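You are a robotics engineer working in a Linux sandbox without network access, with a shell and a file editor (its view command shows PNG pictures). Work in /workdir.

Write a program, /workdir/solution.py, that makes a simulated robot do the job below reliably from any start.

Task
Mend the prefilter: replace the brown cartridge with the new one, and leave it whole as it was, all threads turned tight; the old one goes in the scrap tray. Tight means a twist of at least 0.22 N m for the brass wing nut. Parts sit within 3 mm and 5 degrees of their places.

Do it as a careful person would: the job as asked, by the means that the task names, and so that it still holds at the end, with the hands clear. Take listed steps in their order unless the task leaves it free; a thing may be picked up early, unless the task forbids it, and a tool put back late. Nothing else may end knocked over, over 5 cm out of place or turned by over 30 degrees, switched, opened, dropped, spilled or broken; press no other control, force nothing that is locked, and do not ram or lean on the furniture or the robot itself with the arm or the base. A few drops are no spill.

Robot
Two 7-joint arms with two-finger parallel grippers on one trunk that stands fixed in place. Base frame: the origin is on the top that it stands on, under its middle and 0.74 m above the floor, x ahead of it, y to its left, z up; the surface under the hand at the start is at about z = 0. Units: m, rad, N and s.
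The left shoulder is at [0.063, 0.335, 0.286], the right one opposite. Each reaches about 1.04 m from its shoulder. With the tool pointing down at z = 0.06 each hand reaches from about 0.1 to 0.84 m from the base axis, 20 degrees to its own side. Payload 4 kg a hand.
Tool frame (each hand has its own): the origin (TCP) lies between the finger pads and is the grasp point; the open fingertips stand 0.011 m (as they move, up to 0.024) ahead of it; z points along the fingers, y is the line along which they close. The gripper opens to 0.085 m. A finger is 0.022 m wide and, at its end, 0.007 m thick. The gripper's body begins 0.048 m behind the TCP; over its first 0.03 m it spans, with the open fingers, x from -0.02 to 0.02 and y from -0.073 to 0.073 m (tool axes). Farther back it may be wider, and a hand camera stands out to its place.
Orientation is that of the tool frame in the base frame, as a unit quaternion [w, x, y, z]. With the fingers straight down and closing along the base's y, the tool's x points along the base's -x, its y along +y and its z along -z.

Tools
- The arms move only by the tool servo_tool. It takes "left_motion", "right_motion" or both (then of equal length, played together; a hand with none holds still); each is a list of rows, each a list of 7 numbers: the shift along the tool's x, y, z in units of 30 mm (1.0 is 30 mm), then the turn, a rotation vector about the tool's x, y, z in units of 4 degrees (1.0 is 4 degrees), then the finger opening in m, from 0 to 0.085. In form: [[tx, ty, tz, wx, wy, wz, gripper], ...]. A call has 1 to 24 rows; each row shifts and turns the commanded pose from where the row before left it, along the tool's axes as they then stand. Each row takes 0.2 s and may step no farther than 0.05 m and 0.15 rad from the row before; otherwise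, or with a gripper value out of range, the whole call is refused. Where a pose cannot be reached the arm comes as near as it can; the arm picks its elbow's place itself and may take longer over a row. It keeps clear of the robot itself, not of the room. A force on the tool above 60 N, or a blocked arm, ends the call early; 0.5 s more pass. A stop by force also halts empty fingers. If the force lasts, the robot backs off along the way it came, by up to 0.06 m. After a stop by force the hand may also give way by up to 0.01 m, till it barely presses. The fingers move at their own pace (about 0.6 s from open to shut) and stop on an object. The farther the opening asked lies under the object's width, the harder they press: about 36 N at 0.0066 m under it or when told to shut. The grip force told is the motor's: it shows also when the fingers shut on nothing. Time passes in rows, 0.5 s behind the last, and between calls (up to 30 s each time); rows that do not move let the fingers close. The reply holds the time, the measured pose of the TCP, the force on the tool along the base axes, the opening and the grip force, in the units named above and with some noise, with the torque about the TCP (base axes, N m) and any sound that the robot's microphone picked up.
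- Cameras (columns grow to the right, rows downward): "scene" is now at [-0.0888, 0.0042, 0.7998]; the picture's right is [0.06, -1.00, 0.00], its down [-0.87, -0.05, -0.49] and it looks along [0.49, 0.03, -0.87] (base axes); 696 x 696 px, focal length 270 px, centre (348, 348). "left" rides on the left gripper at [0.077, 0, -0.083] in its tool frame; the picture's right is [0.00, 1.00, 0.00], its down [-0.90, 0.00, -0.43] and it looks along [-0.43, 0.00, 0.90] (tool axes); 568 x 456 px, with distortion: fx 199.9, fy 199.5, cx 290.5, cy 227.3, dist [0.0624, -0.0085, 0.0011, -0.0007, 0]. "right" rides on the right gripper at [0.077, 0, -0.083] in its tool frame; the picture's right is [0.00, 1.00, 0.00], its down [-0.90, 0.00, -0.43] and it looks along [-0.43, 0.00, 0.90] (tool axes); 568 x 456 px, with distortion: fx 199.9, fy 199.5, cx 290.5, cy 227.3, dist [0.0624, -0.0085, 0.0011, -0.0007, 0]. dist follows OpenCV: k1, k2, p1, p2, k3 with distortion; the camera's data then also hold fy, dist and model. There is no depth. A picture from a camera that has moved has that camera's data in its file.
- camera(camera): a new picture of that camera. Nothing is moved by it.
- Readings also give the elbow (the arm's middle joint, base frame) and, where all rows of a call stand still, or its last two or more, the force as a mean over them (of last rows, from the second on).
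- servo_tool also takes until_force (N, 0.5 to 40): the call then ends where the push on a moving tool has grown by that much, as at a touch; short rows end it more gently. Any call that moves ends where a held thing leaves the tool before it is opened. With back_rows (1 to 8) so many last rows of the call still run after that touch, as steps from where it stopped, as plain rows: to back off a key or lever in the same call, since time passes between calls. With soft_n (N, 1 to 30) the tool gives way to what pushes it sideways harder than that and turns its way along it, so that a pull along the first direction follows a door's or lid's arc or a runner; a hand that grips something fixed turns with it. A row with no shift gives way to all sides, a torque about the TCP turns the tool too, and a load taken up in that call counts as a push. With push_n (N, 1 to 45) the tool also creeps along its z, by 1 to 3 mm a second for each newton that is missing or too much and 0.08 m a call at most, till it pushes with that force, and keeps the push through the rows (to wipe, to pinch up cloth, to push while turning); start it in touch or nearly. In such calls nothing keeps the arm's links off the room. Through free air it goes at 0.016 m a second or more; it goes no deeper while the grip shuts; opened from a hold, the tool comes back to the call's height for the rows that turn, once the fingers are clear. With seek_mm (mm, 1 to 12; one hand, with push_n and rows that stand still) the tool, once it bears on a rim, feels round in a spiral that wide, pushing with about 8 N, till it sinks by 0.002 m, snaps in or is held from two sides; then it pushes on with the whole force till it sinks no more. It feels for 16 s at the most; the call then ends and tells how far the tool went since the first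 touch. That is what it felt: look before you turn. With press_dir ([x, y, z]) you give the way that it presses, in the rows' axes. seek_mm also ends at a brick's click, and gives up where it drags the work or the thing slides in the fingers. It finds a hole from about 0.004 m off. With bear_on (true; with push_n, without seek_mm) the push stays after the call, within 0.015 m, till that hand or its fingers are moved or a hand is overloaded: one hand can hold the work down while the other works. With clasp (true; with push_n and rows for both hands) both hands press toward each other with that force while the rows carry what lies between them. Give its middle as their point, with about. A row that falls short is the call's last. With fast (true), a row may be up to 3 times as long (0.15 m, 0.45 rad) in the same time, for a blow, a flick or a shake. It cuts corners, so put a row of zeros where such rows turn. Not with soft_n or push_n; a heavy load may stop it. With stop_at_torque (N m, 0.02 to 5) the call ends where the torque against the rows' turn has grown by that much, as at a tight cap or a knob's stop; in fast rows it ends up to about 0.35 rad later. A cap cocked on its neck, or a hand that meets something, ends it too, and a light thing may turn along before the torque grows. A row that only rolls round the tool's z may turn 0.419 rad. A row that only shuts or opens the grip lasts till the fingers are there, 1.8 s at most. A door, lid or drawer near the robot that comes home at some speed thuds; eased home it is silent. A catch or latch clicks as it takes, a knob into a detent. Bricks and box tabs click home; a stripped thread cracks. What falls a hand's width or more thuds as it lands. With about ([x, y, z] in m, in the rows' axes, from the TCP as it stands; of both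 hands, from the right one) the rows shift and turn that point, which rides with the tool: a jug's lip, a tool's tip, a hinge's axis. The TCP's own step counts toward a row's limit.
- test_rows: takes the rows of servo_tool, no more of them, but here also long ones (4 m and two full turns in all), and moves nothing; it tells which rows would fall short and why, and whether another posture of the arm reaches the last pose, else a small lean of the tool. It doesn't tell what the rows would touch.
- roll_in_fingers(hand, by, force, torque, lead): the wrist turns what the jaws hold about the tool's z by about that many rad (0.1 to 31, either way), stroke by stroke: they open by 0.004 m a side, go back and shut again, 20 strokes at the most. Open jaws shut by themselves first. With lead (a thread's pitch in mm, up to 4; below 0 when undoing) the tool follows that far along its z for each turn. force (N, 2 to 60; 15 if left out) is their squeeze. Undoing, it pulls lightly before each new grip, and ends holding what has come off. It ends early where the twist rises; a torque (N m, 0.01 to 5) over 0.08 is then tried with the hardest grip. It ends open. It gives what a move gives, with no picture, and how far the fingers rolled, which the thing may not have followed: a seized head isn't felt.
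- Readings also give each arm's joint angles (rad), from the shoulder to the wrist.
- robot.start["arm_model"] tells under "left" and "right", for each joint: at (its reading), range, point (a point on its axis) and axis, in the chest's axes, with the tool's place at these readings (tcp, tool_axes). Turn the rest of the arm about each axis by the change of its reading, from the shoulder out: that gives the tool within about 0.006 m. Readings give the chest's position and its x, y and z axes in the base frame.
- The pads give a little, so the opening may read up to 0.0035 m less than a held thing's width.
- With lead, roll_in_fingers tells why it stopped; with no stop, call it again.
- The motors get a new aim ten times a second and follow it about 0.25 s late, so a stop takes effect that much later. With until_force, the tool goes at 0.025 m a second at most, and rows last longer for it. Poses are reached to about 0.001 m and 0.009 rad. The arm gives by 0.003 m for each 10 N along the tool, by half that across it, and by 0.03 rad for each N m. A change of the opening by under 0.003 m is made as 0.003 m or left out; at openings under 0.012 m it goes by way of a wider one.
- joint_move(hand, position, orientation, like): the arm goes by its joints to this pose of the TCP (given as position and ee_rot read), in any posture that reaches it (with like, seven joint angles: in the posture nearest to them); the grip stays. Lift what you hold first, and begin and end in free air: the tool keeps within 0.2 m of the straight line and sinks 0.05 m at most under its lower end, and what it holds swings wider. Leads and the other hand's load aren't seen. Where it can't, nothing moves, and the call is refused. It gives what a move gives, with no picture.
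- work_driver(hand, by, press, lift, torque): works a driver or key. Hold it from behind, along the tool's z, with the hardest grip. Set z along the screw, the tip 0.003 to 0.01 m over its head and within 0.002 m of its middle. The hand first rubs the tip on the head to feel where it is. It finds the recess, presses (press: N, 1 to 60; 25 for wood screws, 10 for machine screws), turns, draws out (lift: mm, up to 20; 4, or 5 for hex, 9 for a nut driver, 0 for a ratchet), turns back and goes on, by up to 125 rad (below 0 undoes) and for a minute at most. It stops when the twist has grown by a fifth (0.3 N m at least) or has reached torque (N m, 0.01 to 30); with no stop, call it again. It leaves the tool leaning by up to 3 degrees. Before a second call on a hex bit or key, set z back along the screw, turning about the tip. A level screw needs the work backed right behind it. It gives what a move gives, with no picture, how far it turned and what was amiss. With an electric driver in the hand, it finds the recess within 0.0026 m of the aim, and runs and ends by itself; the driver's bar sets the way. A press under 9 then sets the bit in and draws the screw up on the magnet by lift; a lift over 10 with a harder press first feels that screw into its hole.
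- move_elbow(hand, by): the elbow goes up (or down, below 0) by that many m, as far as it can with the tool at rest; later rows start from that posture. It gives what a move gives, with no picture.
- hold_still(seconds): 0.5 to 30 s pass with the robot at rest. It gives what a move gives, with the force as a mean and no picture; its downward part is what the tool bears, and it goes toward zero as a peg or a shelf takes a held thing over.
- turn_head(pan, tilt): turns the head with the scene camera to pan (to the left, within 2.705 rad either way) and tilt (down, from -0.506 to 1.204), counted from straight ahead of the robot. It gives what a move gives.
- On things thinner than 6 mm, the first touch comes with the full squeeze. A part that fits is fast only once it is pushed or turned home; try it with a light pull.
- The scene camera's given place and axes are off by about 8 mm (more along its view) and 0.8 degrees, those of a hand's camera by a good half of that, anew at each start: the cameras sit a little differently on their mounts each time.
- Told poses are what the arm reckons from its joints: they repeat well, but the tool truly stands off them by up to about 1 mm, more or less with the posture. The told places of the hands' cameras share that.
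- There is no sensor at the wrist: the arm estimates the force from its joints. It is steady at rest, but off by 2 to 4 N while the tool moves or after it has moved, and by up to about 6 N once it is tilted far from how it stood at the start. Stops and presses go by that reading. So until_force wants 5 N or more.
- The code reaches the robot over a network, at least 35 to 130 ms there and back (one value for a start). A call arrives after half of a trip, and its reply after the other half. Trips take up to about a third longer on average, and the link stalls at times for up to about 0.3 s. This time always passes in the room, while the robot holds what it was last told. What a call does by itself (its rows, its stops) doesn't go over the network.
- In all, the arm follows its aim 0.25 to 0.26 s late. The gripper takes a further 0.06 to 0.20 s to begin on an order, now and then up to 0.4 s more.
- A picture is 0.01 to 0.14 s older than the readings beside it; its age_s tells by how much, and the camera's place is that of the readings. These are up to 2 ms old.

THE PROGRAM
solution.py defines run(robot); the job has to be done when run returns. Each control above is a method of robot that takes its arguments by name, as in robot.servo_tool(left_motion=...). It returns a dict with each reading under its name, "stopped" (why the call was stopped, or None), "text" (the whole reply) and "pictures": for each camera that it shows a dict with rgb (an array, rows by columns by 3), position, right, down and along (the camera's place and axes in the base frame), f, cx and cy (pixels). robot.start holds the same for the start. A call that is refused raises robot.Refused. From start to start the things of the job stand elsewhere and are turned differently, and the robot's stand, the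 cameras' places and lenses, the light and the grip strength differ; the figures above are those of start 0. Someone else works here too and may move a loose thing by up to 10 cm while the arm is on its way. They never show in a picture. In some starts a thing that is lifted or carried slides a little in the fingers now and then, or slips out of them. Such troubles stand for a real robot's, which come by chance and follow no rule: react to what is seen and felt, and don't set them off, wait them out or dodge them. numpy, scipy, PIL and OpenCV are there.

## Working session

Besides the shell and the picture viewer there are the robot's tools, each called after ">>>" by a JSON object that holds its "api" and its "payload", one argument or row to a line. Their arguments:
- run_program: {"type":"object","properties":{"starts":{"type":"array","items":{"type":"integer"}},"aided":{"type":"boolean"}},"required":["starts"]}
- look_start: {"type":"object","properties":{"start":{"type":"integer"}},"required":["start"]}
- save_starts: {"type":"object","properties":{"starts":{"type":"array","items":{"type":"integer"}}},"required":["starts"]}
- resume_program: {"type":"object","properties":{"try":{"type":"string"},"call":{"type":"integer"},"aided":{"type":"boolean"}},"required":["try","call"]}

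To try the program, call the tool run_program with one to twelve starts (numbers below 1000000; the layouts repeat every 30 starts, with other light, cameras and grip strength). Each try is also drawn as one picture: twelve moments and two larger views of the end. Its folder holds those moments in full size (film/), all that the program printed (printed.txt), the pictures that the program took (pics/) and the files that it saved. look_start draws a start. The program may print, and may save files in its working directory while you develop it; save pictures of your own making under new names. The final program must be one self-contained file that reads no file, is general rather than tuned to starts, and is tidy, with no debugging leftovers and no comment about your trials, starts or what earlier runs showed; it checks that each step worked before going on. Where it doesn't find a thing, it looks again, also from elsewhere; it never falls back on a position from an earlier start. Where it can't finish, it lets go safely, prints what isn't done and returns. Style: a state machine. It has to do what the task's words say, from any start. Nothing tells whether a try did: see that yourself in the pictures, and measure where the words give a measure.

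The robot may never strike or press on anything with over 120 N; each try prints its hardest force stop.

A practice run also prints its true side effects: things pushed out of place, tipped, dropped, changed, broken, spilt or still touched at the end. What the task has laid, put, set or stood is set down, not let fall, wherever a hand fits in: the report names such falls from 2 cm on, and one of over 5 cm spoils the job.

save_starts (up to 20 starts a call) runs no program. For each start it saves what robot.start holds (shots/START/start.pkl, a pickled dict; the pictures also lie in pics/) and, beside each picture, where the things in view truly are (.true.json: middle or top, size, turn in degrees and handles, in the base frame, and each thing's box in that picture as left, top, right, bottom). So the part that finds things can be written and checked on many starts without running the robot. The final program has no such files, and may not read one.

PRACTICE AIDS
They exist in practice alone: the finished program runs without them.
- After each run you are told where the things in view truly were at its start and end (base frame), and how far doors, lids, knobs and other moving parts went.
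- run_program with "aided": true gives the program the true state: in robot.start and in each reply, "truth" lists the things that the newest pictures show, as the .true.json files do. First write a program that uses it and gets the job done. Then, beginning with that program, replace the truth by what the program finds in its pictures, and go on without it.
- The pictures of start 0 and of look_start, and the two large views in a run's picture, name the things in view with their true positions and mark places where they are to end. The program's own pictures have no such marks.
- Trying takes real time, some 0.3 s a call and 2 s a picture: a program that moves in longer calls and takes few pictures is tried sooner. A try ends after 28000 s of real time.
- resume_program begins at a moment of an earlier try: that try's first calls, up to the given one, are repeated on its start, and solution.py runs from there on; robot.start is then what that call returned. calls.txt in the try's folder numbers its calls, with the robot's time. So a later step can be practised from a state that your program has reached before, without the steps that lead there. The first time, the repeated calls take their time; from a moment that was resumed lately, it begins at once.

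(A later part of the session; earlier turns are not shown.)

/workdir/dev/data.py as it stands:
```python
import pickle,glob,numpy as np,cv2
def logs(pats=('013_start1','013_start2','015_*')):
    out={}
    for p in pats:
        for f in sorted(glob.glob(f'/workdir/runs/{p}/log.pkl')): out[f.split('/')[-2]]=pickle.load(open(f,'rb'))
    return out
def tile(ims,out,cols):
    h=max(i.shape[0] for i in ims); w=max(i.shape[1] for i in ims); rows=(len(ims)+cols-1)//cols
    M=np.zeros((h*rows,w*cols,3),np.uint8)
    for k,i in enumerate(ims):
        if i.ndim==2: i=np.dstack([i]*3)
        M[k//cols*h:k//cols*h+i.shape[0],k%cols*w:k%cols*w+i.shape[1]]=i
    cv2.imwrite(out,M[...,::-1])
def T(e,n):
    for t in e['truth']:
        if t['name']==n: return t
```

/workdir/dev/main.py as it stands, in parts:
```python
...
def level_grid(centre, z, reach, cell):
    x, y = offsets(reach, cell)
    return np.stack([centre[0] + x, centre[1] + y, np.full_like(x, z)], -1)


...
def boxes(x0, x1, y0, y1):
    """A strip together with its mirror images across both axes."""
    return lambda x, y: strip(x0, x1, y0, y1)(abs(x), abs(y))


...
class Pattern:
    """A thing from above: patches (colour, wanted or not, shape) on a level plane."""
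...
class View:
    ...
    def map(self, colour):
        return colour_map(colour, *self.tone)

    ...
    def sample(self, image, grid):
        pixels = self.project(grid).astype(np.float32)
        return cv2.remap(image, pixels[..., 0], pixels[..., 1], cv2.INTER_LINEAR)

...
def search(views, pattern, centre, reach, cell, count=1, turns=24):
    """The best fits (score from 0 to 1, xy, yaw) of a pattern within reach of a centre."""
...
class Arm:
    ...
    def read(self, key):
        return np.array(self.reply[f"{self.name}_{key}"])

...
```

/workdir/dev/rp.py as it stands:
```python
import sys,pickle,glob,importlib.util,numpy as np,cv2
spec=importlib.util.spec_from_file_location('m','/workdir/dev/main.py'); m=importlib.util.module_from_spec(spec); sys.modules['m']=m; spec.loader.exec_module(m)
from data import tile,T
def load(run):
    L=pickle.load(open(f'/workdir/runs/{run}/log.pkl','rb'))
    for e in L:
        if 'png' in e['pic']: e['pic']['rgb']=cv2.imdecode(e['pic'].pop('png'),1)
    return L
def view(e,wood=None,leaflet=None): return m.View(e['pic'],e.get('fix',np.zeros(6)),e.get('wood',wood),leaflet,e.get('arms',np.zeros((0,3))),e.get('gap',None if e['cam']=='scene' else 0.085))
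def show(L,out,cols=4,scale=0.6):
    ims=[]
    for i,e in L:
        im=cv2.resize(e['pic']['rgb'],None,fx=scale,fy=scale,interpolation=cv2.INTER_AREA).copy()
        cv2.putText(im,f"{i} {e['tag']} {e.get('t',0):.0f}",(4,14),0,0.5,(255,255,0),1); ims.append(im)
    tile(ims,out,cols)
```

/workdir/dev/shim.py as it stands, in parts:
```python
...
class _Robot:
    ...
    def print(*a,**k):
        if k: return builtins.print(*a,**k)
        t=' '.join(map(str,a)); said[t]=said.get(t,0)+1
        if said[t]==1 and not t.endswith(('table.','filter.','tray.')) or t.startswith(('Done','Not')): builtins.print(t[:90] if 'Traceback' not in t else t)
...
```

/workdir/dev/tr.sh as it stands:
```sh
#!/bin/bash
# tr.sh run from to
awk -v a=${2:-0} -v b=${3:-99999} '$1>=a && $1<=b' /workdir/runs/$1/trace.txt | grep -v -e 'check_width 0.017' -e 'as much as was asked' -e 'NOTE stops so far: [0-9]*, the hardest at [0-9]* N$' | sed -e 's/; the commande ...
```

```bash
cd /workdir; echo == 53; dev/tr.sh 030_start53 270 420 190 | grep -v -e 'search fits' -e tray_spot | head -34; echo == 58; dev/tr.sh 030_start58 200 2300 190 | grep -v -e tray_spot -e 'search fits' -e 'find brown' -e back_off | grep -v 'at \[-' | head -150
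```

```text
== 53
 284.6 check_width 0.0528 z 0.1645 Tz 0.08
 287.8 scrap brown cartridge
 287.8 DEV DROP brown cartridge
 293.1 TROUBLE Slipped('the part slipped out of the fingers') [ 0.3 -0.47 0.45] [0.345 0.237 0.347]
 293.1 take_stock brown cartridge
 300.9 search take_stock z0.163 n1 0.00@0.336,-0.023
 300.9 scan brown cartridge
 311.8 candidates [[0.296, 0.44], [0.244, 0.392], [0.44, -0.612], [0.38, -0.616], [-0.232, 0.148]] | true [0.313, 0.478, 0.025] yaw 137.0 tilt 90
 311.8 find brown cartridge
 323.2 search locate_tray z0.020 n2 0.99@0.337,0.293
 331.9 search examine z0.026 n1 0.81@0.309,0.479
 331.9 examine at [0.296 0.44 ] -> [0.309 0.479] yaw 48 tilt 90 | true [0.313, 0.478, 0.025] yaw 137.0 tilt 90
 331.9 pick brown cartridge
 331.9 choose_hold left [0.289 0.457 0.035] z [-0.26 -0.29 -0.92] w 0.052 o 0.082 result 1.6 merit 0.040
 350.4 search confirm z0.026 n1 0.23@0.315,0.483
 354.8 check_width 0.054 z 0.0353 Tz 0.1
 356.7 scrap brown cartridge
 364.7 search locate_tray z0.020 n2 0.77@0.340,0.287
 380.4 release at [0.3375 0.2614 0.0391]
 382.5 set_down [0.337 0.293] yaw 270 tilt 90 seen None | true [0.338, 0.296, 0.336] yaw 177.0 tilt 90
 382.5 find brown cartridge
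 390.8 search locate_tray z0.020 n2 0.64@0.334,0.293
 399.7 search examine z0.026 n1 0.84@0.331,0.295
 399.7 examine at [0.337 0.293] -> [0.331 0.295] yaw 88 tilt 90 | true [0.339, 0.294, 0.029] yaw 178.0 tilt 90
 399.7 pick new cartridge
 399.7 choose_hold right [ 0.384 -0.264 0.111] z [-0. -0. -1.] w 0.052 o 0.082 result 0.0 merit 0.040
 419.9 centre_over [ 0.3865 -0.2635] yaw 0 tilt 0 | true [0.386, -0.265, 0.055] yaw 74.0 tilt 0
== 58
 229.4 park wing nut
 249.0 release at [ 0.4303 -0.3998 0.0309]
 250.9 set_down [ 0.43 -0.4 ] yaw 330 tilt 0 seen [ 0.4304 -0.3989] yaw 330 tilt 0 | true [0.43, -0.399, 0.012] yaw 61.0 tilt 0
 250.9 take_off dome
 250.9 choose_hold right [ 0.361 -0.1 0.196] z [-0. 0. -1.] w 0.035 o 0.065 result 0.0 merit 0.040
 265.6 check_width 0.0359 z 0.1960 Tz -0.11
 268.8 park dome
 287.0 NOTE stopped in row 19 (right hand): the held thing left the tool
 287.0 TROUBLE Slipped('the part slipped out of the fingers') [0.15 0.14 0.22] [0.28 0.27 0.45]
 287.0 take_stock dome
 295.2 search take_stock z0.192 n1 0.00@0.364,-0.102
 295.2 scan dome
 306.8 candidates [[0.184, 0.028], [-0.284, 0.0], [-0.12, 0.052], [-0.264, 0.104], [-0.196, 0.0]] | true [0.184, 0.032, 0.039] yaw -162.0 tilt 90
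 306.8 find dome
 321.5 search examine z0.040 n1 0.63@0.186,0.028
 321.5 examine at [0.184 0.028] -> [0.186 0.028] yaw 288 tilt 90 | true [0.184, 0.032, 0.039] yaw -162.0 tilt 90
 321.5 pick dome
 321.5 choose_hold right [0.186 0.028 0.048] z [ 0. -0. -1.] w 0.075 o 0.085 result 1.6 merit 0.039
 341.8 search confirm z0.040 n1 0.51@0.186,0.020
 346.4 check_width 0.0748 z 0.0479 Tz 0.01
 348.6 park dome
 374.7 release at [ 0.3302 -0.5402 0.0557]
 376.6 set_down [ 0.33 -0.54] yaw 90 tilt 90 seen None | true [0.184, 0.032, 0.039] yaw -162.0 tilt 90
 376.6 find dome
 391.9 search examine z0.040 n1 0.57@0.334,-0.541
 391.9 examine at [ 0.33 -0.54] -> None | true [0.331, -0.545, 0.037] yaw 0.0 tilt 90
 391.9 scan dome
 410.0 candidates [[-0.284, 0.0], [-0.12, 0.052], [0.34, -0.484], [-0.26, 0.108], [-0.196, 0.0]] | true [0.331, -0.545, 0.037] yaw 0.0 tilt 90
 410.0 find dome
 410.0 REFUSED right [-0.207 0. 0.32 ] [2.25 0.28 0. 1.49 0. 1.38 0.89] from [ 0.63 0.18 -0.02 1.62 0. 1.35 0.39]
 415.1 REFUSED right [-0.207 0. 0.32 ] [2.25 0.28 0. 1.49 0. 1.38 0.89] from [-0.36 -0.08 0.16 1.48 0.01 1.74 0.52]
 415.1 TROUBLE Refused('it found no way there; nothing moved') [ 0.299 -0.47 0.45 ] [0.28 0.27 0.45]
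 415.1 find dome
 421.6 REFUSED right [-0.12 0.052 0.32 ] [2.01 0.27 0. 1.49 0. 1.37 2.7 ] from [ 1.78 0.35 -0.1 1.39 0.03 1.4 2.05]
 429.1 REFUSED right [-0.12 0.052 0.32 ] [2.01 0.27 0. 1.49 0. 1.37 2.7 ] from [-0.35 -0.08 0.16 1.48 0.01 1.74 0.52]
 429.1 TROUBLE Refused('it found no way there; nothing moved') [ 0.299 -0.47 0.45 ] [0.28 0.27 0.45]
 429.1 find dome
 445.7 search examine z0.040 n1 0.60@0.334,-0.541
 445.7 examine at [ 0.34 -0.484] -> None | true [0.331, -0.545, 0.037] yaw 0.0 tilt 90
 445.7 scan dome
 581.4 candidates [[-0.144, 0.004], [-0.284, 0.0], [-0.264, 0.104], [-0.2, 0.084], [0.328, -0.54]] | true [0.331, -0.545, 0.037] yaw 0.0 tilt 90
 581.4 find dome
 581.4 REFUSED right [-0.124 -0.07 0.32 ] [ 2.19 0.03 0. 1.79 -0. 1.32 -0.35] from [ 0.6 0.18 -0.06 1.62 0.01 1.34 0.65]
 587.2 REFUSED right [-0.124 -0.07 0.32 ] [ 2.19 0.03 0. 1.79 -0. 1.32 -0.35] from [-0.48 -0.08 0.05 1.48 0. 1.74 0.53]
 587.2 TROUBLE Refused('it found no way there; nothing moved') [ 0.3 -0.47 0.45] [0.28 0.27 0.45]
 587.2 find dome
 600.2 find dome
 600.2 REFUSED right [-0.19 0.084 0.32 ] [2.11 0.42 0. 1.28 0. 1.44 0.77] from [ 2.33 0.41 -0.07 1.3 0.03 1.44 0.74]
 604.1 REFUSED right [-0.19 0.084 0.32 ] [2.11 0.42 0. 1.28 0. 1.44 0.77] from [ 2.27 0.22 -0.14 1.56 0.03 1.35 -0.06]
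 604.1 TROUBLE Refused('it found no way there; nothing moved') [-0.23 -0.055 0.32 ] [0.28 0.27 0.45]
 604.1 find dome
 604.1 REFUSED right [-0.2 0.007 0.32 ] [ 2.23 0.28 0. 1.48 -0. 1.38 -0.66] from [ 2.27 0.22 -0.14 1.56 0.03 1.35 -0.06]
 607.4 REFUSED right [-0.2 0.007 0.32 ] [ 2.23 0.28 0. 1.48 -0. 1.38 -0.66] from [ 2.29 0.41 -0.13 1.3 0.06 1.44 0.72]
 607.4 TROUBLE Refused('it found no way there; nothing moved') [-0.284 0. 0.32 ] [0.28 0.27 0.45]
 607.4 scan dome
 745.3 candidates [[-0.144, 0.004], [-0.284, 0.0], [-0.264, 0.104], [0.328, -0.54], [0.144, -0.068]] | true [0.331, -0.545, 0.037] yaw 0.0 tilt 90
 745.3 find dome
 745.3 REFUSED right [-0.164 -0.07 0.32 ] [ 2.28 0.09 0. 1.72 -0. 1.33 -0.97] from [ 0.64 0.18 -0.02 1.62 0. 1.35 0.66]
 751.3 REFUSED right [-0.164 -0.07 0.32 ] [ 2.28 0.09 0. 1.72 -0. 1.33 -0.97] from [-0.45 -0.08 0.08 1.48 0. 1.74 0.52]
 751.3 TROUBLE Refused('it found no way there; nothing moved') [ 0.3 -0.47 0.45] [0.28 0.27 0.45]
 751.3 find dome
 763.3 find dome
 763.3 REFUSED right [-0.19 0.124 0.32 ] [2.07 0.51 0. 1.14 0. 1.49 1.33] from [ 2.32 0.41 -0.09 1.3 0.04 1.44 0.74]
 767.2 REFUSED right [-0.19 0.124 0.32 ] [2.07 0.51 0. 1.14 0. 1.49 1.33] from [ 2.28 0.23 -0.12 1.56 0.03 1.36 -0.05]
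 767.2 TROUBLE Refused('it found no way there; nothing moved') [-0.23 -0.055 0.32 ] [0.28 0.27 0.45]
 767.2 find dome
 786.0 search examine z0.040 n1 0.60@0.334,-0.541
 786.0 examine at [ 0.328 -0.54 ] -> [ 0.334 -0.541] yaw 94 tilt 90 | true [0.331, -0.545, 0.037] yaw 0.0 tilt 90
 786.0 pick dome
 786.0 choose_hold right [ 0.334 -0.541 0.048] z [-0. 0. -1.] w 0.075 o 0.085 result 1.6 merit 0.039
 805.9 search confirm z0.040 n1 0.55@0.330,-0.535
 810.4 check_width 0.0756 z 0.0479 Tz 0.17
 812.4 park dome
 817.7 release at [ 0.3339 -0.5409 0.048 ]
 819.9 set_down [ 0.334 -0.541] yaw 394 tilt 90 seen None | true [0.331, -0.545, 0.037] yaw 0.0 tilt 90
 819.9 find dome
 835.8 search examine z0.040 n1 0.60@0.334,-0.541
 835.8 examine at [ 0.334 -0.541] -> None | true [0.331, -0.543, 0.037] yaw -59.0 tilt 90
 835.8 scan dome
 856.0 candidates [[0.328, -0.432], [-0.284, 0.0], [-0.12, 0.052], [0.38, -0.504], [-0.26, 0.108]] | true [0.331, -0.543, 0.037] yaw -59.0 tilt 90
 856.0 find dome
 875.4 search examine z0.040 n1 0.67@0.334,-0.541
 875.4 examine at [ 0.328 -0.432] -> [ 0.334 -0.541] yaw 32 tilt 90 | true [0.331, -0.543, 0.037] yaw -59.0 tilt 90
 875.4 pick dome
 875.4 choose_hold right [ 0.398 -0.501 0.048] z [-0.48 -0.3 -0.83] w 0.035 o 0.065 result 0.0 merit 0.040
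 896.3 search confirm z0.040 n1 0.44@0.340,-0.537
 900.3 check_width 0.0359 z 0.0482 Tz 0.1
 902.4 NOTE stopped in row 1 (right hand): the held thing left the tool
 902.4 TROUBLE Slipped('the part slipped out of the fingers') [ 0.398 -0.501 0.073] [0.28 0.27 0.45]
 902.4 take_stock dome
 910.5 search take_stock z0.192 n1 0.00@0.360,-0.101
 910.5 scan dome
 920.7 candidates [[-0.284, 0.0], [-0.12, 0.052], [0.36, -0.508], [-0.26, 0.108], [-0.196, 0.0]] | true [0.315, -0.546, 0.039] yaw -54.0 tilt 90
 920.7 find dome
 944.2 find dome
 944.2 REFUSED right [-0.187 0.09 0.32 ] [ 2.1 0.43 0. 1.26 -0. 1.45 -2.62] from [ 2.36 0.4 -0.03 1.3 0.01 1.43 2.06]
 947.4 REFUSED right [-0.187 0.09 0.32 ] [ 2.1 0.43 0. 1.26 -0. 1.45 -2.62] from [ 2.24 0.59 -0.11 1.01 0.06 1.55 2.63]
 947.4 TROUBLE Refused('it found no way there; nothing moved') [-0.304 0.074 0.32 ] [0.28 0.27 0.45]
 947.4 find dome
 979.7 search examine z0.040 n1 0.67@0.318,-0.544
 979.7 examine at [ 0.36 -0.508] -> [ 0.318 -0.544] yaw 36 tilt 90 | true [0.315, -0.546, 0.039] yaw -54.0 tilt 90
 979.7 pick dome
 979.7 choose_hold right [ 0.379 -0.499 0.048] z [-0.46 -0.33 -0.83] w 0.035 o 0.065 result 0.0 merit 0.037
1001.4 search confirm z0.040 n1 0.40@0.324,-0.540
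1005.9 check_width 0.0348 z 0.0481 Tz 0.14
1007.9 park dome
1033.3 release at [ 0.5448 -0.512 0.153 ]
1035.5 set_down [ 0.55 -0.52] yaw 300 tilt 0 seen None | true [0.315, -0.546, 0.039] yaw -54.0 tilt 90
1035.5 find dome
1045.6 examine at [ 0.55 -0.52] -> [ 0.55 -0.52] yaw 0 tilt 0 | true [0.549, -0.519, 0.074] yaw 151.0 tilt 0
1045.6 take_off brown cartridge
1045.6 choose_hold left [ 0.361 -0.1 0.164] z [-0. 0. -1.] w 0.052 o 0.082 result 0.0 merit 0.040
1071.1 check_width 0.0524 z 0.1654 Tz 0.22
1074.3 scrap brown cartridge
1074.3 DEV DROP brown cartridge
1078.7 TROUBLE Slipped('the part slipped out of the fingers') [ 0.3 -0.47 0.45] [0.356 0.007 0.347]
1078.7 take_stock brown cartridge
1086.0 search take_stock z0.163 n1 0.00@0.337,-0.124
1086.0 scan brown cartridge
1096.2 candidates [[0.26, 0.02], [-0.164, 0.22], [-0.22, 0.148], [0.388, -0.692], [0.452, -0.68]] | true [0.259, 0.022, 0.025] yaw -89.0 tilt 90
1100.0 search locate_tray z0.020 n2 0.62@0.341,0.186
1109.8 search examine z0.026 n1 0.84@0.260,0.021
1109.8 examine at [0.26 0.02] -> [0.26 0.021] yaw 2 tilt 90 | true [0.259, 0.022, 0.025] yaw -89.0 tilt 90
1109.8 pick brown cartridge
1109.8 choose_hold left [0.23 0.02 0.035] z [-0.39 -0.01 -0.92] w 0.052 o 0.082 result 1.6 merit 0.037
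1140.3 search confirm z0.026 n1 0.95@0.256,0.021
1144.7 check_width 0.0529 z 0.0355 Tz 0.26
1146.6 scrap brown cartridge
1153.8 search locate_tray z0.020 n2 0.63@0.353,0.192
1153.8 scrap brown cartridge
1155.5 search locate_tray z0.020 n2 0.64@0.353,0.192
1171.3 release at [0.3534 0.1608 0.0415]
1173.4 set_down [0.353 0.192] yaw 270 tilt 90 seen None | true [0.353, 0.191, 0.334] yaw 9.0 tilt 87
1183.5 search locate_tray z0.020 n2 0.63@0.338,0.186
1192.3 search examine z0.026 n1 0.35@0.348,0.186
1192.3 examine at [0.353 0.192] -> None | true [0.352, 0.19, 0.029] yaw 0.0 tilt 90
1192.3 scan brown cartridge
1211.2 candidates [[0.328, 0.208], [0.384, -0.692], [-0.22, 0.148], [-0.168, 0.22], [-0.22, -0.356]] | true [0.352, 0.19, 0.029] yaw 0.0 tilt 90
1218.9 search locate_tray z0.020 n2 0.59@0.344,0.189
1227.5 search examine z0.026 n1 0.34@0.355,0.188
1227.5 examine at [0.328 0.208] -> None | true [0.352, 0.19, 0.029] yaw 0.0 tilt 90
1268.4 search locate_tray z0.020 n2 0.00@0.083,-0.072
1268.4 examine at [ 0.384 -0.692] -> None | true [0.352, 0.19, 0.029] yaw 0.0 tilt 90
1268.4 REFUSED right [ 0.089 -0.308 0.32 ] [ 0.64 -0.72 0. 2.2 -0. 1.66 -0.64] from [-0.79 0.76 0.04 0.69 -0.03 1.7 -2.32]
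1268.4 TROUBLE Refused('it found no way there; nothing moved') [ 0.476 -0.764 0.32 ] [0.28 0.27 0.45]
1268.4 scan brown cartridge
1404.6 candidates [[0.356, 0.172], [-0.22, 0.148], [-0.284, -0.224], [-0.228, -0.352], [0.26, -0.696]] | true [0.352, 0.19, 0.029] yaw 0.0 tilt 90
1412.9 search locate_tray z0.020 n2 0.61@0.344,0.192
1421.8 search examine z0.026 n1 0.32@0.356,0.188
1421.8 examine at [0.356 0.172] -> None | true [0.352, 0.19, 0.029] yaw 0.0 tilt 90
```

```bash
cd /workdir; grep -B3 -A1 'Slipped' runs/0[12]*/trace.txt | grep -A3 'scrap brown' | grep -v tray_spot | cut -c1-170 | head -40
```

```text
runs/025_start2/trace.txt- 291.4 scrap brown cartridge
runs/025_start2/trace.txt- 291.4    DEV DROP brown cartridge
runs/025_start2/trace.txt: 295.6    TROUBLE Slipped('the part slipped out of the fingers') [ 0.3  -0.47  0.45] [0.354 0.125 0.336]
runs/025_start2/trace.txt- 295.6 take_stock brown cartridge
--
runs/025_start25/trace.txt- 348.1 scrap brown cartridge
runs/025_start25/trace.txt- 351.7    DEV DROP brown cartridge
runs/025_start25/trace.txt: 362.1    TROUBLE Slipped('the part slipped out of the fingers') [0.153 0.029 0.335] [0.28 0.27 0.45]
runs/025_start25/trace.txt- 362.1 take_stock brown cartridge
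--
runs/025_start27/trace.txt- 317.9 scrap brown cartridge
runs/025_start27/trace.txt- 317.9    DEV DROP brown cartridge
runs/025_start27/trace.txt: 323.3    TROUBLE Slipped('the part slipped out of the fingers') [ 0.299 -0.47   0.45 ] [0.248 0.088 0.335]
runs/025_start27/trace.txt- 323.3 take_stock brown cartridge
--
runs/025_start28/trace.txt- 287.9 scrap brown cartridge
runs/025_start28/trace.txt- 287.9    DEV DROP brown cartridge
runs/025_start28/trace.txt: 293.1    TROUBLE Slipped('the part slipped out of the fingers') [ 0.3  -0.47  0.45] [0.345 0.118 0.336]
runs/025_start28/trace.txt- 293.1 take_stock brown cartridge
```

```bash
cd /workdir; echo == 58; dev/tr.sh 030_start58 1700 2300 190 | grep -v -e tray_spot -e 'search fits' -e 'find brown' -e back_off | grep -v 'at \[-' | tail -32; echo == 54; dev/tr.sh 030_start54 200 1700 190 | grep -E 'TROUBLE|DEV|choose_hold|examine at \[ ?0|set_down|NOTE|search confirm' | head -90; echo == 56;  dev/tr.sh 030_start56 250 400 190 | grep -E 'TROUBLE|DEV|choose_hold|examine|cand'
```

```text
== 58
2000.6 search take_stock z0.192 n1 0.00@0.364,-0.098
2000.6 scan dome
2010.5 candidates [[0.624, -0.412], [-0.284, 0.0], [-0.12, 0.052], [-0.264, 0.104], [-0.196, 0.0]] | true [0.665, -0.495, 0.039] yaw 102.0 tilt 90
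2010.5 find dome
2050.1 search examine z0.040 n1 0.75@0.669,-0.495
2050.1 examine at [ 0.624 -0.412] -> [ 0.669 -0.495] yaw 12 tilt 90 | true [0.665, -0.495, 0.039] yaw 102.0 tilt 90
2050.1 pick dome
2050.1 choose_hold right [ 0.63 -0.503 0.048] z [-0. -0. -1.] w 0.075 o 0.085 result 1.6 merit 0.039
2070.5 search confirm z0.040 n1 0.63@0.669,-0.497
2075.0 check_width 0.0767 z 0.0480 Tz 0.16
2077.0 park dome
2086.2 NOTE heard: thud, thud | stopped (right hand): the held thing left the tool
2086.2 TROUBLE Slipped('the part slipped out of the fingers') [ 0.375 -0.586 0.398] [0.28 0.27 0.45]
2086.2 take_stock dome
2092.5 search take_stock z0.192 n1 0.00@0.364,-0.102
2092.5 scan dome
2104.6 candidates [[0.364, -0.324], [-0.284, 0.0], [-0.12, 0.052], [-0.264, 0.104], [-0.196, 0.0]] | true [0.365, -0.321, 0.039] yaw 7.0 tilt 90
2104.6 find dome
2119.2 search examine z0.040 n1 0.78@0.367,-0.325
2119.2 examine at [ 0.364 -0.324] -> [ 0.367 -0.325] yaw 276 tilt 90 | true [0.365, -0.321, 0.039] yaw 7.0 tilt 90
2119.2 pick dome
2119.2 choose_hold right [ 0.375 -0.401 0.048] z [-0.06 0.56 -0.83] w 0.035 o 0.065 result 0.0 merit 0.011
2142.8 search confirm z0.040 n1 0.32@0.369,-0.331
2147.3 check_width 0.0359 z 0.0480 Tz 0.25
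2149.3 park dome
2170.5 NOTE stopped in row 5 (right hand): the held thing left the tool
2170.5 TROUBLE Slipped('the part slipped out of the fingers') [ 0.565 -0.512 0.154] [0.28 0.27 0.45]
2170.5 park dome
2189.1 TROUBLE Trouble('the dome did not come to rest') [ 0.57 -0.511 0.124] [0.28 0.27 0.45]
2192.7 release at [ 0.5703 -0.5108 0.0973]
2196.0 withdraw dome
2204.1 end 417 MB 29 setbacks
== 54
 217.3 set_down [ 0.51 -0.2 ] yaw 0 tilt 0 seen [ 0.5094 -0.2 ] yaw 0 tilt 0 | true [0.51, -0.201, 0.012] yaw 89.0 tilt 0
 217.3 choose_hold right [0.36 0.001 0.196] z [-0. 0. -1.] w 0.035 o 0.065 result 0.0 merit 0.040
 235.3 DEV DROP dome
 240.7 TROUBLE Slipped('the part slipped out of the fingers') [ 0.381 -0.144 0.388] [0.28 0.27 0.45]
 272.8 examine at [ 0.42 -0.152] -> [ 0.417 -0.157] yaw 98 tilt 90 | true [0.418, -0.161, 0.037] yaw -172.0 tilt 90
 272.8 choose_hold right [ 0.417 -0.157 0.048] z [ 0. -0. -1.] w 0.075 o 0.085 result 1.6 merit -0.006
 291.4 search confirm z0.040 n1 0.83@0.417,-0.161
 322.7 set_down [ 0.45 -0.36] yaw 90 tilt 90 seen None | true [0.418, -0.161, 0.037] yaw -172.0 tilt 90
 337.9 examine at [ 0.45 -0.36] -> [ 0.449 -0.361] yaw 90 tilt 90 | true [0.45, -0.365, 0.037] yaw -180.0 tilt 90
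 337.9 choose_hold right [ 0.449 -0.285 0.048] z [-0. -0.56 -0.83] w 0.035 o 0.065 result 0.0 merit 0.039
 359.3 search confirm z0.040 n1 0.21@0.449,-0.355
 395.4 set_down [ 0.41 -0.34] yaw 270 tilt 0 seen None | true [0.45, -0.365, 0.037] yaw -180.0 tilt 90
 407.3 examine at [ 0.41 -0.34] -> [ 0.408 -0.386] yaw 0 tilt 0 | true [0.408, -0.387, 0.074] yaw 75.0 tilt 0
 407.3 choose_hold left [0.36 0.001 0.164] z [-0. 0. -1.] w 0.052 o 0.082 result 0.0 merit 0.040
 451.2 set_down [0.345 0.3 ] yaw 30 tilt 0 seen [0.3465 0.3005] yaw 30 tilt 0 | true [0.346, 0.3, 0.059] yaw -60.0 tilt 0
 451.2 choose_hold right [ 0.338 -0.19 0.111] z [-0. -0. -1.] w 0.052 o 0.082 result 0.0 merit 0.040
 493.4 choose_hold right [ 0.408 -0.386 0.151] z [-0. -0. -1.] w 0.035 o 0.065 result 0.0 merit 0.040
 519.5 NOTE heard: thud | stopped (right hand): the held thing left the tool
 519.5 TROUBLE Slipped('the part slipped out of the fingers') [ 0.427 -0.14 0.389] [0.28 0.27 0.45]
 540.0 TROUBLE Refused('it found no way there; nothing moved') [ 0.3 -0.47 0.45] [0.28 0.27 0.45]
 552.2 TROUBLE Refused('it found no way there; nothing moved') [-0.209 -0.028 0.32 ] [0.28 0.27 0.45]
 693.8 TROUBLE Refused('it found no way there; nothing moved') [ 0.3 -0.47 0.45] [0.28 0.27 0.45]
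 706.2 TROUBLE Refused('it found no way there; nothing moved') [-0.21 -0.028 0.32 ] [0.28 0.27 0.45]
 720.0 examine at [ 0.036 -0.624] -> None | true [0.034, -0.627, 0.039] yaw -161.0 tilt 106
 860.3 TROUBLE Refused('it found no way there; nothing moved') [ 0.3 -0.47 0.45] [0.28 0.27 0.45]
 879.8 TROUBLE Refused('it found no way there; nothing moved') [-0.284 -0.008 0.32 ] [0.28 0.27 0.45]
 895.4 examine at [ 0.036 -0.624] -> None | true [0.034, -0.627, 0.039] yaw -161.0 tilt 106
 911.1 examine at [0.112 0.016] -> [0.118 0.034] yaw 0 tilt 0 | true [0.034, -0.627, 0.039] yaw -161.0 tilt 106
 911.1 choose_hold right [0.118 0.034 0.151] z [-0. -0. -1.] w 0.035 o 0.065 result 0.0 merit 0.014
 920.2 TROUBLE Trouble('the dome is not where it was') [0.118 0.034 0.195] [0.28 0.27 0.45]
 935.3 examine at [0.118 0.034] -> [0.126 0.034] yaw 0 tilt 0 | true [0.034, -0.627, 0.039] yaw -161.0 tilt 106
 935.3 choose_hold right [0.126 0.034 0.151] z [-0. 0. -1.] w 0.035 o 0.065 result 0.0 merit 0.021
 944.6 TROUBLE Trouble('the dome is not where it was') [0.126 0.034 0.195] [0.28 0.27 0.45]
 971.2 examine at [0.126 0.034] -> [0.134 0.014] yaw 0 tilt 0 | true [0.034, -0.627, 0.039] yaw -161.0 tilt 106
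 971.2 choose_hold right [0.134 0.014 0.151] z [-0.52 0. -0.85] w 0.035 o 0.065 result 0.0 merit 0.040
 981.6 search confirm z0.147 n1 0.01@0.138,0.020
 981.6 TROUBLE Trouble('the dome is not where it was') [0.133 0.014 0.196] [0.28 0.27 0.45]
 996.8 examine at [0.134 0.014] -> [0.132 0.028] yaw 0 tilt 0 | true [0.034, -0.627, 0.039] yaw -161.0 tilt 106
 996.8 choose_hold right [0.132 0.028 0.151] z [-0. 0. -1.] w 0.035 o 0.065 result 0.0 merit 0.011
1006.0 TROUBLE Trouble('the dome is not where it was') [0.132 0.028 0.195] [0.28 0.27 0.45]
1149.7 TROUBLE Refused('it found no way there; nothing moved') [ 0.3 -0.471 0.45 ] [0.28 0.27 0.45]
1154.1 TROUBLE Refused('it found no way there; nothing moved') [0.36 0.002 0.32 ] [0.28 0.27 0.45]
1192.0 TROUBLE Refused('it found no way there; nothing moved') [0.36 0.002 0.32 ] [0.28 0.27 0.45]
1197.0 examine at [0.112 0.016] -> [0.132 0.02 ] yaw 0 tilt 0 | true [0.034, -0.627, 0.039] yaw -161.0 tilt 106
1197.0 choose_hold right [0.132 0.02 0.151] z [-0. -0. -1.] w 0.035 o 0.065 result 0.0 merit 0.013
1206.0 TROUBLE Trouble('the dome is not where it was') [0.132 0.02 0.195] [0.28 0.27 0.45]
1222.1 examine at [ 0.036 -0.624] -> [ 0.032 -0.623] yaw 314 tilt 90 | true [0.034, -0.627, 0.039] yaw -161.0 tilt 106
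1222.1 choose_hold right [ 0.078 -0.67 0.048] z [ 0. -0. -1.] w 0.035 o 0.065 result 1.6 merit -0.015
1243.9 search confirm z0.040 n1 0.32@0.026,-0.619
1246.8 TROUBLE Trouble('the fingers did not get down beside the dome') [ 0.079 -0.672 0.056] [0.28 0.27 0.45]
1247.9 NOTE stopped in row 3 (right hand): the held thing left the tool
1247.9 TROUBLE Trouble('the right arm was stopped: stopped in row 3 (right hand): the held thing left the tool
1260.6 examine at [ 0.376 -0.044] -> None | true [0.03, -0.63, 0.04] yaw -165.0 tilt 108
1276.8 examine at [0.132 0.02 ] -> [0.126 0.01 ] yaw 0 tilt 0 | true [0.03, -0.63, 0.04] yaw -165.0 tilt 108
1276.8 choose_hold right [0.126 0.01 0.151] z [ 0. -0. -1.] w 0.035 o 0.065 result 0.0 merit 0.005
1290.1 TROUBLE Trouble('the dome is not where it was') [0.126 0.009 0.195] [0.28 0.27 0.45]
1308.0 examine at [ 0.032 -0.623] -> [ 0.027 -0.626] yaw 322 tilt 90 | true [0.03, -0.63, 0.04] yaw -165.0 tilt 108
1308.0 choose_hold right [-0.005 -0.601 0.05 ] z [-0.31 0.24 -0.92] w 0.075 o 0.085 result 1.6 merit -0.029
1326.0 search confirm z0.040 n1 0.17@0.023,-0.620
1362.2 set_down [ 0.35 -0.28] yaw 300 tilt 90 seen None | true [0.03, -0.63, 0.04] yaw -165.0 tilt 108
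1377.9 examine at [ 0.35 -0.28] -> [ 0.353 -0.289] yaw 300 tilt 90 | true [0.351, -0.286, 0.039] yaw -151.0 tilt 90
1377.9 choose_hold right [ 0.353 -0.289 0.05 ] z [-0.19 0.34 -0.92] w 0.075 o 0.085 result 1.6 merit 0.040
1397.2 search confirm z0.040 n1 0.80@0.351,-0.285
1410.3 set_down [ 0.353 -0.289] yaw 630 tilt 90 seen None | true [0.351, -0.286, 0.039] yaw -151.0 tilt 90
1426.1 examine at [ 0.353 -0.289] -> [ 0.355 -0.29 ] yaw 270 tilt 90 | true [0.356, -0.286, 0.039] yaw 180.0 tilt 90
1426.1 choose_hold right [ 0.355 -0.366 0.048] z [ 0. 0.56 -0.83] w 0.035 o 0.065 result 0.0 merit 0.040
1447.5 search confirm z0.040 n1 0.36@0.355,-0.296
1477.9 set_down [ 0.39 -0.3 ] yaw 270 tilt 0 seen None | true [0.356, -0.286, 0.039] yaw 180.0 tilt 90
1486.0 examine at [ 0.39 -0.3 ] -> [ 0.39 -0.3 ] yaw 0 tilt 0 | true [0.39, -0.301, 0.074] yaw -112.0 tilt 0
1486.0 choose_hold right [ 0.39 -0.3 0.151] z [ 0. 0. -1.] w 0.035 o 0.065 result 0.0 merit 0.040
1506.6 NOTE heard: thud | stopped (right hand): the held thing left the tool
1506.6 TROUBLE Slipped('the part slipped out of the fingers') [ 0.4 -0.268 0.388] [0.28 0.27 0.45]
1533.5 examine at [ 0.396 -0.276] -> [ 0.398 -0.28 ] yaw 0 tilt 0 | true [0.397, -0.281, 0.074] yaw -109.0 tilt 0
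1533.5 choose_hold right [ 0.398 -0.28 0.151] z [-0. -0. -1.] w 0.035 o 0.065 result 0.0 merit 0.040
1569.3 NOTE the right tool went since the first touch: [0.0014, -0.0003, -0.018] | stopped in row 2 (right hand): it sank and bears again, or is held from two sides
1572.5 choose_hold right [ 0.509 -0.2 0.026] z [ 0. -0. -1.] w 0.0176 o 0.048 result 0.0 merit 0.014
1591.8 TROUBLE Trouble('the wing nut is not where it was') [ 0.509 -0.2 0.072] [0.28 0.27 0.45]
1632.3 examine at [ 0.51 -0.2 ] -> [ 0.5669 -0.203 ] yaw 132 tilt 0 | true [0.567, -0.204, 0.012] yaw 43.0 tilt 0
1632.3 choose_hold right [ 0.567 -0.203 0.026] z [-0. -0. -1.] w 0.0176 o 0.048 result 0.0 merit 0.039
== 56
 253.4 TROUBLE Slipped('the part slipped out of the fingers') [0.145 0.123 0.385] [0.28 0.27 0.45]
 274.7 candidates [[0.296, 0.024], [-0.144, -0.016], [-0.244, -0.028], [-0.208, 0.036], [-0.276, 0.056]] | true [0.299, 0.032, 0.039] yaw -8.0 tilt 90
 290.6 search examine z0.040 n1 0.74@0.298,0.028
 290.6 examine at [0.296 0.024] -> [0.298 0.028] yaw 260 tilt 90 | true [0.299, 0.032, 0.039] yaw -8.0 tilt 90
 290.6 choose_hold right [0.298 0.028 0.048] z [-0. -0. -1.] w 0.075 o 0.085 result 1.6 merit -0.006
 335.1 TROUBLE Slipped('the part slipped out of the fingers') [ 0.57 -0.54 0.266] [0.28 0.27 0.45]
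 353.5 candidates [[0.524, -0.472], [-0.144, -0.016], [-0.268, -0.028], [-0.208, -0.024], [-0.208, 0.036]] | true [0.661, -0.579, 0.039] yaw 28.0 tilt 90
 366.6 TROUBLE Trouble('no hand can look at that place') [ 0.588 -0.56 0.32 ] [0.28 0.27 0.45]
 369.6 TROUBLE Refused('it found no way there; nothing moved') [ 0.604 -0.511 0.32 ] [0.28 0.27 0.45]
 372.4 TROUBLE Refused('it found no way there; nothing moved') [ 0.588 -0.56 0.32 ] [0.28 0.27 0.45]
```

```bash
cd /workdir/dev; cat > t11.py <<'E'
from rp import *
L=load('030_start58'); ims=[]
for e in L:
    if 1173<e['t']<1193 or 391<e['t']<393:
        v=view(e); t=T(e,'brown cartridge' if e['t']>1000 else 'clear filter dome'); c=np.array(t['centre'])
        g=m.level_grid(c,0.026 if e['t']>1000 else 0.04,0.12,0.0008)
        ims.append(v.sample(np.ascontiguousarray(e['pic']['rgb']),g)[::-1,::-1].copy())
        for col in (['brown'] if e['t']>1000 else ['blue','glass']): ims.append((v.sample(v.map(col),g)*255).astype(np.uint8)[::-1,::-1])
        print(e['t'],e['cam'],v.wood)
tile(ims,'m1.png',3)
E
python t11.py
```

```text
391.9 right [4.556066   0.13808045 0.20104422]
1181.6 left [4.4717054  0.22755457 0.26968145]
1183.5 left [4.470972   0.22596164 0.26641834]
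1192.3 left [4.4276147  0.23558724 0.2825694 ]
```

View /workdir/dev/m1.png

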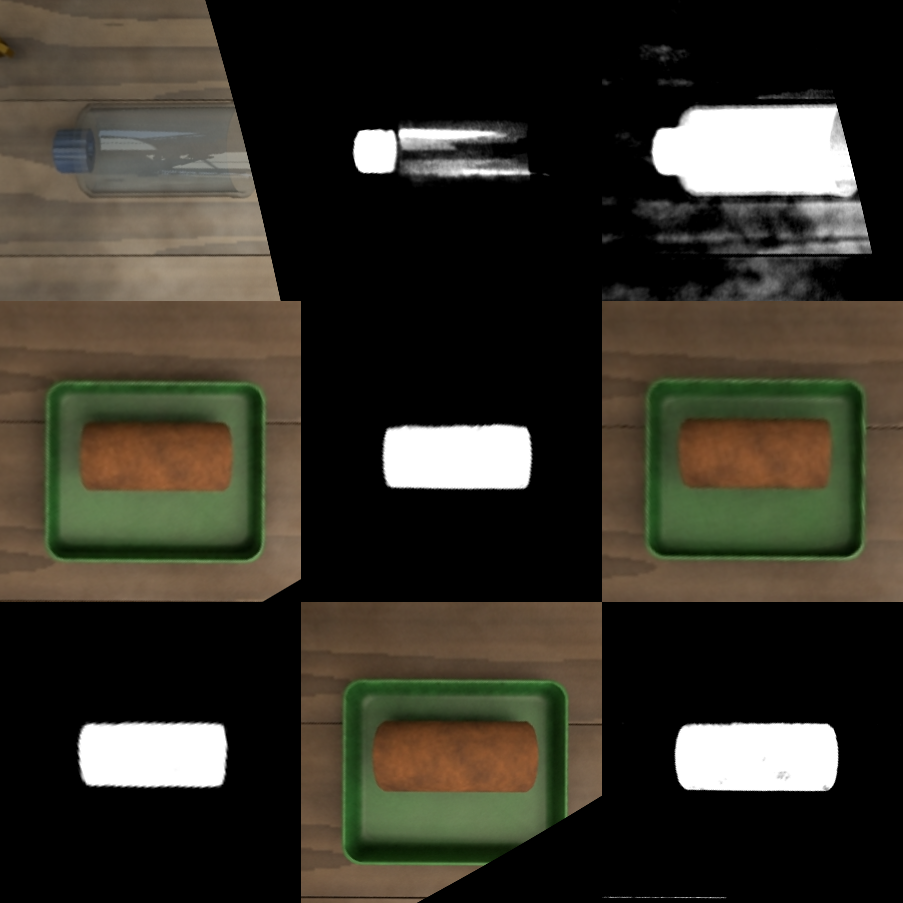

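```bash
cd /workdir; awk '$2>293 && $2<303' runs/030_start52/calls.txt; awk '$2>392 && $2<402' runs/030_start52/calls.txt; echo; awk '$2>287 && $2<296' runs/030_start53/calls.txt; printf 'def run(robot):\n    robot.hold_still(seconds=5)\n' > solution.py
```

```text
116 294.4 s servo_tool
117 298.0 s servo_tool
118 300.1 s hold_still
119 301.5 s servo_tool
120 302.4 s servo_tool
158 393.5 s servo_tool
159 395.6 s servo_tool
160 396.8 s servo_tool
161 398.2 s servo_tool
162 399.3 s servo_tool
163 400.6 s servo_tool

116 287.8 s servo_tool
117 291.1 s servo_tool
118 293.1 s hold_still
119 294.1 s servo_tool
120 294.8 s servo_tool
```

>>> {"api": "resume_program", "payload": {
  "try": "030_start52",
  "call": 118,
  "aided": true
}}

```text
start 52: the program ran to its end; ended at 306 s after 1 calls; force stops 0; side effects: wf old was dropped, not set down; picture: runs/031_start52/film.png
truly, at the start (base frame, m): cartridge middle [0.343, -0.251, 0.055], turned -98.0 degrees; clear filter dome middle [0.36, -0.1, 0.119], turned -90.0 degrees; brass wing nut middle [0.36, -0.1, 0.204], turned -90.0 degrees; brown cartridge middle [0.36, -0.1, 0.108], turned -90.0 degrees; scrap top [0.34, 0.19, 0.004], turned -90.0 degrees; leaflet middle [0.658, 0.012, 0.133], turned -104.0 degrees; scrap tray middle [0.34, 0.19, 0.015], turned -90.0 degrees
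truly, at the end (base frame, m): cartridge middle [0.343, -0.251, 0.055], turned -98.0 degrees; clear filter dome middle [0.349, -0.42, 0.074], turned -150.0 degrees; brass wing nut middle [0.49, -0.32, 0.012], turned 61.0 degrees; brown cartridge middle [0.105, 0.035, 0.025], turned -69.0 degrees; scrap top [0.34, 0.19, 0.004], turned -90.0 degrees; scrap tray middle [0.34, 0.19, 0.015], turned -90.0 degrees; leaflet middle [0.658, 0.012, 0.133], turned -104.0 degrees; food tin middle [0.12, -0.08, 0.053], turned -97.0 degrees
```

>>> {"api": "resume_program", "payload": {
  "try": "030_start53",
  "call": 118,
  "aided": true
}}

```text
start 53: the program ran to its end; ended at 299 s after 1 calls; force stops 0; side effects: wf old was dropped, not set down; picture: runs/032_start53/film.png
truly, at the start (base frame, m): cartridge middle [0.386, -0.265, 0.055], turned 74.0 degrees; clear filter dome middle [0.36, 0.0, 0.119], turned -90.0 degrees; brass wing nut middle [0.36, 0.0, 0.204], turned -90.0 degrees; brown cartridge middle [0.36, 0.0, 0.108], turned -90.0 degrees; scrap top [0.34, 0.29, 0.004], turned -90.0 degrees
truly, at the end (base frame, m): cartridge middle [0.386, -0.265, 0.055], turned 74.0 degrees; clear filter dome middle [0.45, -0.42, 0.074], turned -150.0 degrees; brass wing nut middle [0.55, -0.28, 0.012], turned 91.0 degrees; brown cartridge middle [0.313, 0.478, 0.025], turned 137.0 degrees; scrap top [0.34, 0.29, 0.004], turned -90.0 degrees; scrap tray middle [0.34, 0.29, 0.015], turned -90.0 degrees; leaflet middle [0.638, 0.079, 0.133], turned -84.0 degrees; food tin middle [0.12, 0.02, 0.053], turned -97.0 degrees
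```

>>> {"api": "resume_program", "payload": {
  "try": "030_start52",
  "call": 159,
  "aided": true
}}

```text
start 52: the program ran to its end; ended at 401 s after 1 calls; force stops 0; side effects: wf old is still touched; wf old was dropped, not set down; picture: runs/033_start52/film.png
truly, at the start (base frame, m): cartridge middle [0.343, -0.251, 0.055], turned -98.0 degrees; clear filter dome middle [0.36, -0.1, 0.119], turned -90.0 degrees; brass wing nut middle [0.36, -0.1, 0.204], turned -90.0 degrees; brown cartridge middle [0.36, -0.1, 0.108], turned -90.0 degrees; scrap top [0.34, 0.19, 0.004], turned -90.0 degrees; leaflet middle [0.658, 0.012, 0.133], turned -104.0 degrees; scrap tray middle [0.34, 0.19, 0.015], turned -90.0 degrees
truly, at the end (base frame, m): cartridge middle [0.343, -0.251, 0.055], turned -98.0 degrees; clear filter dome middle [0.349, -0.42, 0.074], turned -150.0 degrees; brass wing nut middle [0.49, -0.32, 0.012], turned 61.0 degrees; brown cartridge middle [0.334, 0.182, 0.029], turned 0.0 degrees; scrap top [0.34, 0.19, 0.004], turned -90.0 degrees; scrap tray middle [0.34, 0.19, 0.015], turned -90.0 degrees; food tin middle [0.12, -0.08, 0.053], turned -97.0 degrees; leaflet middle [0.658, 0.012, 0.133], turned -104.0 degrees
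```

>>> {"api": "resume_program", "payload": {
  "try": "030_start52",
  "call": 163,
  "aided": true
}}

```text
start 52: the program ran to its end; ended at 406 s after 1 calls; force stops 0; side effects: wf old was dropped, not set down; picture: runs/034_start52/film.png
truly, at the start (base frame, m): cartridge middle [0.343, -0.251, 0.055], turned -98.0 degrees; clear filter dome middle [0.36, -0.1, 0.119], turned -90.0 degrees; brass wing nut middle [0.36, -0.1, 0.204], turned -90.0 degrees; brown cartridge middle [0.36, -0.1, 0.108], turned -90.0 degrees; scrap top [0.34, 0.19, 0.004], turned -90.0 degrees; leaflet middle [0.658, 0.012, 0.133], turned -104.0 degrees; scrap tray middle [0.34, 0.19, 0.015], turned -90.0 degrees
truly, at the end (base frame, m): cartridge middle [0.343, -0.251, 0.055], turned -98.0 degrees; clear filter dome middle [0.349, -0.42, 0.074], turned -150.0 degrees; brass wing nut middle [0.49, -0.32, 0.012], turned 61.0 degrees; brown cartridge middle [0.334, 0.182, 0.029], turned 0.0 degrees; scrap top [0.34, 0.19, 0.004], turned -90.0 degrees; scrap tray middle [0.34, 0.19, 0.015], turned -90.0 degrees; food tin middle [0.12, -0.08, 0.053], turned -97.0 degrees; leaflet middle [0.658, 0.012, 0.133], turned -104.0 degrees
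```

```bash
cd /workdir; python - <<'E'
import glob
n=0
for f in sorted(glob.glob('runs/0[23]*/trace.txt')):
    L=open(f).read().split('\n')
    for i,l in enumerate(L):
        if 'TROUBLE Slipped' in l:
            n+=1
            ctx=' '.join(L[max(0,i-3):i])
            if 'left the tool' not in ctx and 'DEV DROP' not in ctx: print(f,L[i-2:i+1])
print(n)
E
grep -h "TROUBLE" runs/02[6-9]*/trace.txt runs/030*/trace.txt | sed -e 's/^ *[0-9.]* *TROUBLE //' -e 's/\[.*//' | sort | uniq -c | sort -rn
```

```text
55
     46 Refused('it found no way there; nothing moved') 
     45 Slipped('the part slipped out of the fingers') 
     15 Trouble('no hand can look at that place') 
     11 Trouble('the right hand was held up on its way down') 
     11 Trouble('the dome is not where it was') 
      4 Trouble('the left hand was held up on its way down') 
      4 Trouble('the dome did not come to rest') 
      3 Trouble('the new cartridge is not where it was') 
      3 Trouble('the fingers closed to 0.034 m, not on the wing nut') 
      2 Trouble('the wing nut is not where it was') 
      2 Trouble('the tray is not to be seen') 
      2 Trouble('the fingers did not get down beside the new cartridge') 
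      1 Trouble('the right arm was stopped: stopped in row 3 (right hand): the held thing left the tool; the commanded pose is now the measured one') 
      1 Trouble('the right arm was stopped: stopped in row 1 (right hand): the force on the tool passed its limit at 60 N (the readings are from after the stop); the commanded pose is now the measured one') 
      1 Trouble('the left arm was stopped: stopped (left hand): the arm was blocked (upper arm on something outside); the commanded pose is now the measured one') 
      1 Trouble('the fingers did not get down beside the dome') 
      1 Trouble('the fingers closed to 0.000 m, not on the new cartridge') 
      1 Trouble('the fingers closed to 0.000 m, not on the dome') 
      1 Trouble('the dome did not come down on its seat') 
```

```bash
cd /workdir/dev; cat > t12.py <<'E'
import glob,sys
from rp import *
def frame(x0,y0,w): return lambda x,y: m.boxes(0,x0+w,0,y0+w)(x,y)&~m.boxes(0,x0,0,y0)(x,y)
A=m.TRAY
B=m.Pattern(0.025,0.11,m.PI,(("green",True,frame(0.053,0.068,0.016)),("wood",False,frame(0.053,0.068,0.016)),("green",False,frame(0.074,0.089,0.012))))
for run in ['030_start59','030_start58','030_start52','029_start44','029_start47','029_start46','027_start37','029_start45']:
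    L=load(run); sets=[('survey',L[:3])]
    for i,e in enumerate(L[:-1]):
        if e['tag']=='scrap' and L[i+1]['cam']=='scene': sets.append(('scrap',L[i:i+2]))
        if e['tag']=='find' and e['part']=='brown cartridge' and L[i+1]['tag']=='find' and L[i-1]['tag']!='find' and T(e,'scrap'): sets.append(('find',L[i:i+2]))
    for name,S in sets[:5]:
        t=[T(e,'scrap') for e in S if T(e,'scrap')]
        if not t: continue
        c=np.array(t[0].get('centre') or t[0].get('top'))[:2]; V=[view(e) for e in S]
        out=[]
        for P in (A,B):
            f=m.search(V,P,c,0.15,0.003,count=2) if name!='survey' else m.search(V,P,m.WORKSPACE,0.6,0.005,count=2)
            out.append(f"{f[0][0]:.2f} err {np.linalg.norm(f[0][1]-c)*1e3:4.0f}")
        print(run,name,S[0]['cam'],out)
E
python t12.py
```

```text
030_start59 survey scene ['0.90 err   11', '0.74 err   16']
030_start59 find left ['0.68 err   16', '0.70 err    9']
030_start59 scrap left ['0.28 err  148', '0.17 err   98']
030_start59 find left ['0.60 err    9', '0.71 err    4']
030_start59 scrap left ['0.25 err  149', '0.18 err  146']
030_start58 survey scene ['0.95 err   11', '0.70 err   11']
030_start58 find right ['0.63 err    6', '0.54 err    0']
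030_start58 scrap left ['0.63 err   12', '0.55 err   16']
030_start58 scrap left ['0.64 err   12', '0.55 err   16']
030_start58 find left ['0.63 err    4', '0.97 err    4']
030_start52 survey scene ['0.96 err    7', '0.78 err    7']
030_start52 find right ['0.84 err    7', '0.76 err    3']
030_start52 scrap left ['0.97 err    3', '0.76 err    0']
030_start52 find left ['0.59 err    7', '0.87 err    4']
030_start52 find left ['0.61 err    4', '0.88 err    4']
029_start44 survey scene ['0.99 err    6', '0.83 err    6']
029_start44 scrap right ['0.86 err    7', '0.76 err    8']
029_start44 find right ['0.79 err    0', '0.98 err    0']
029_start47 survey scene ['0.92 err    9', '0.67 err   12']
029_start47 scrap right ['0.83 err    6', '0.63 err    6']
029_start47 find right ['0.80 err    3', '0.97 err    3']
029_start46 survey scene ['0.91 err    5', '0.71 err    5']
029_start46 scrap left ['0.89 err    8', '0.65 err    7']
029_start46 find right ['0.78 err    3', '0.94 err    3']
027_start37 survey scene ['0.94 err    5', '0.76 err    5']
027_start37 scrap left ['0.82 err    7', '0.70 err    9']
027_start37 find left ['0.74 err    4', '0.93 err    3']
029_start45 survey scene ['1.00 err    7', '0.93 err    5']
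029_start45 scrap left ['0.92 err    7', '0.83 err    3']
029_start45 find left ['0.78 err    3', '0.93 err    3']
```

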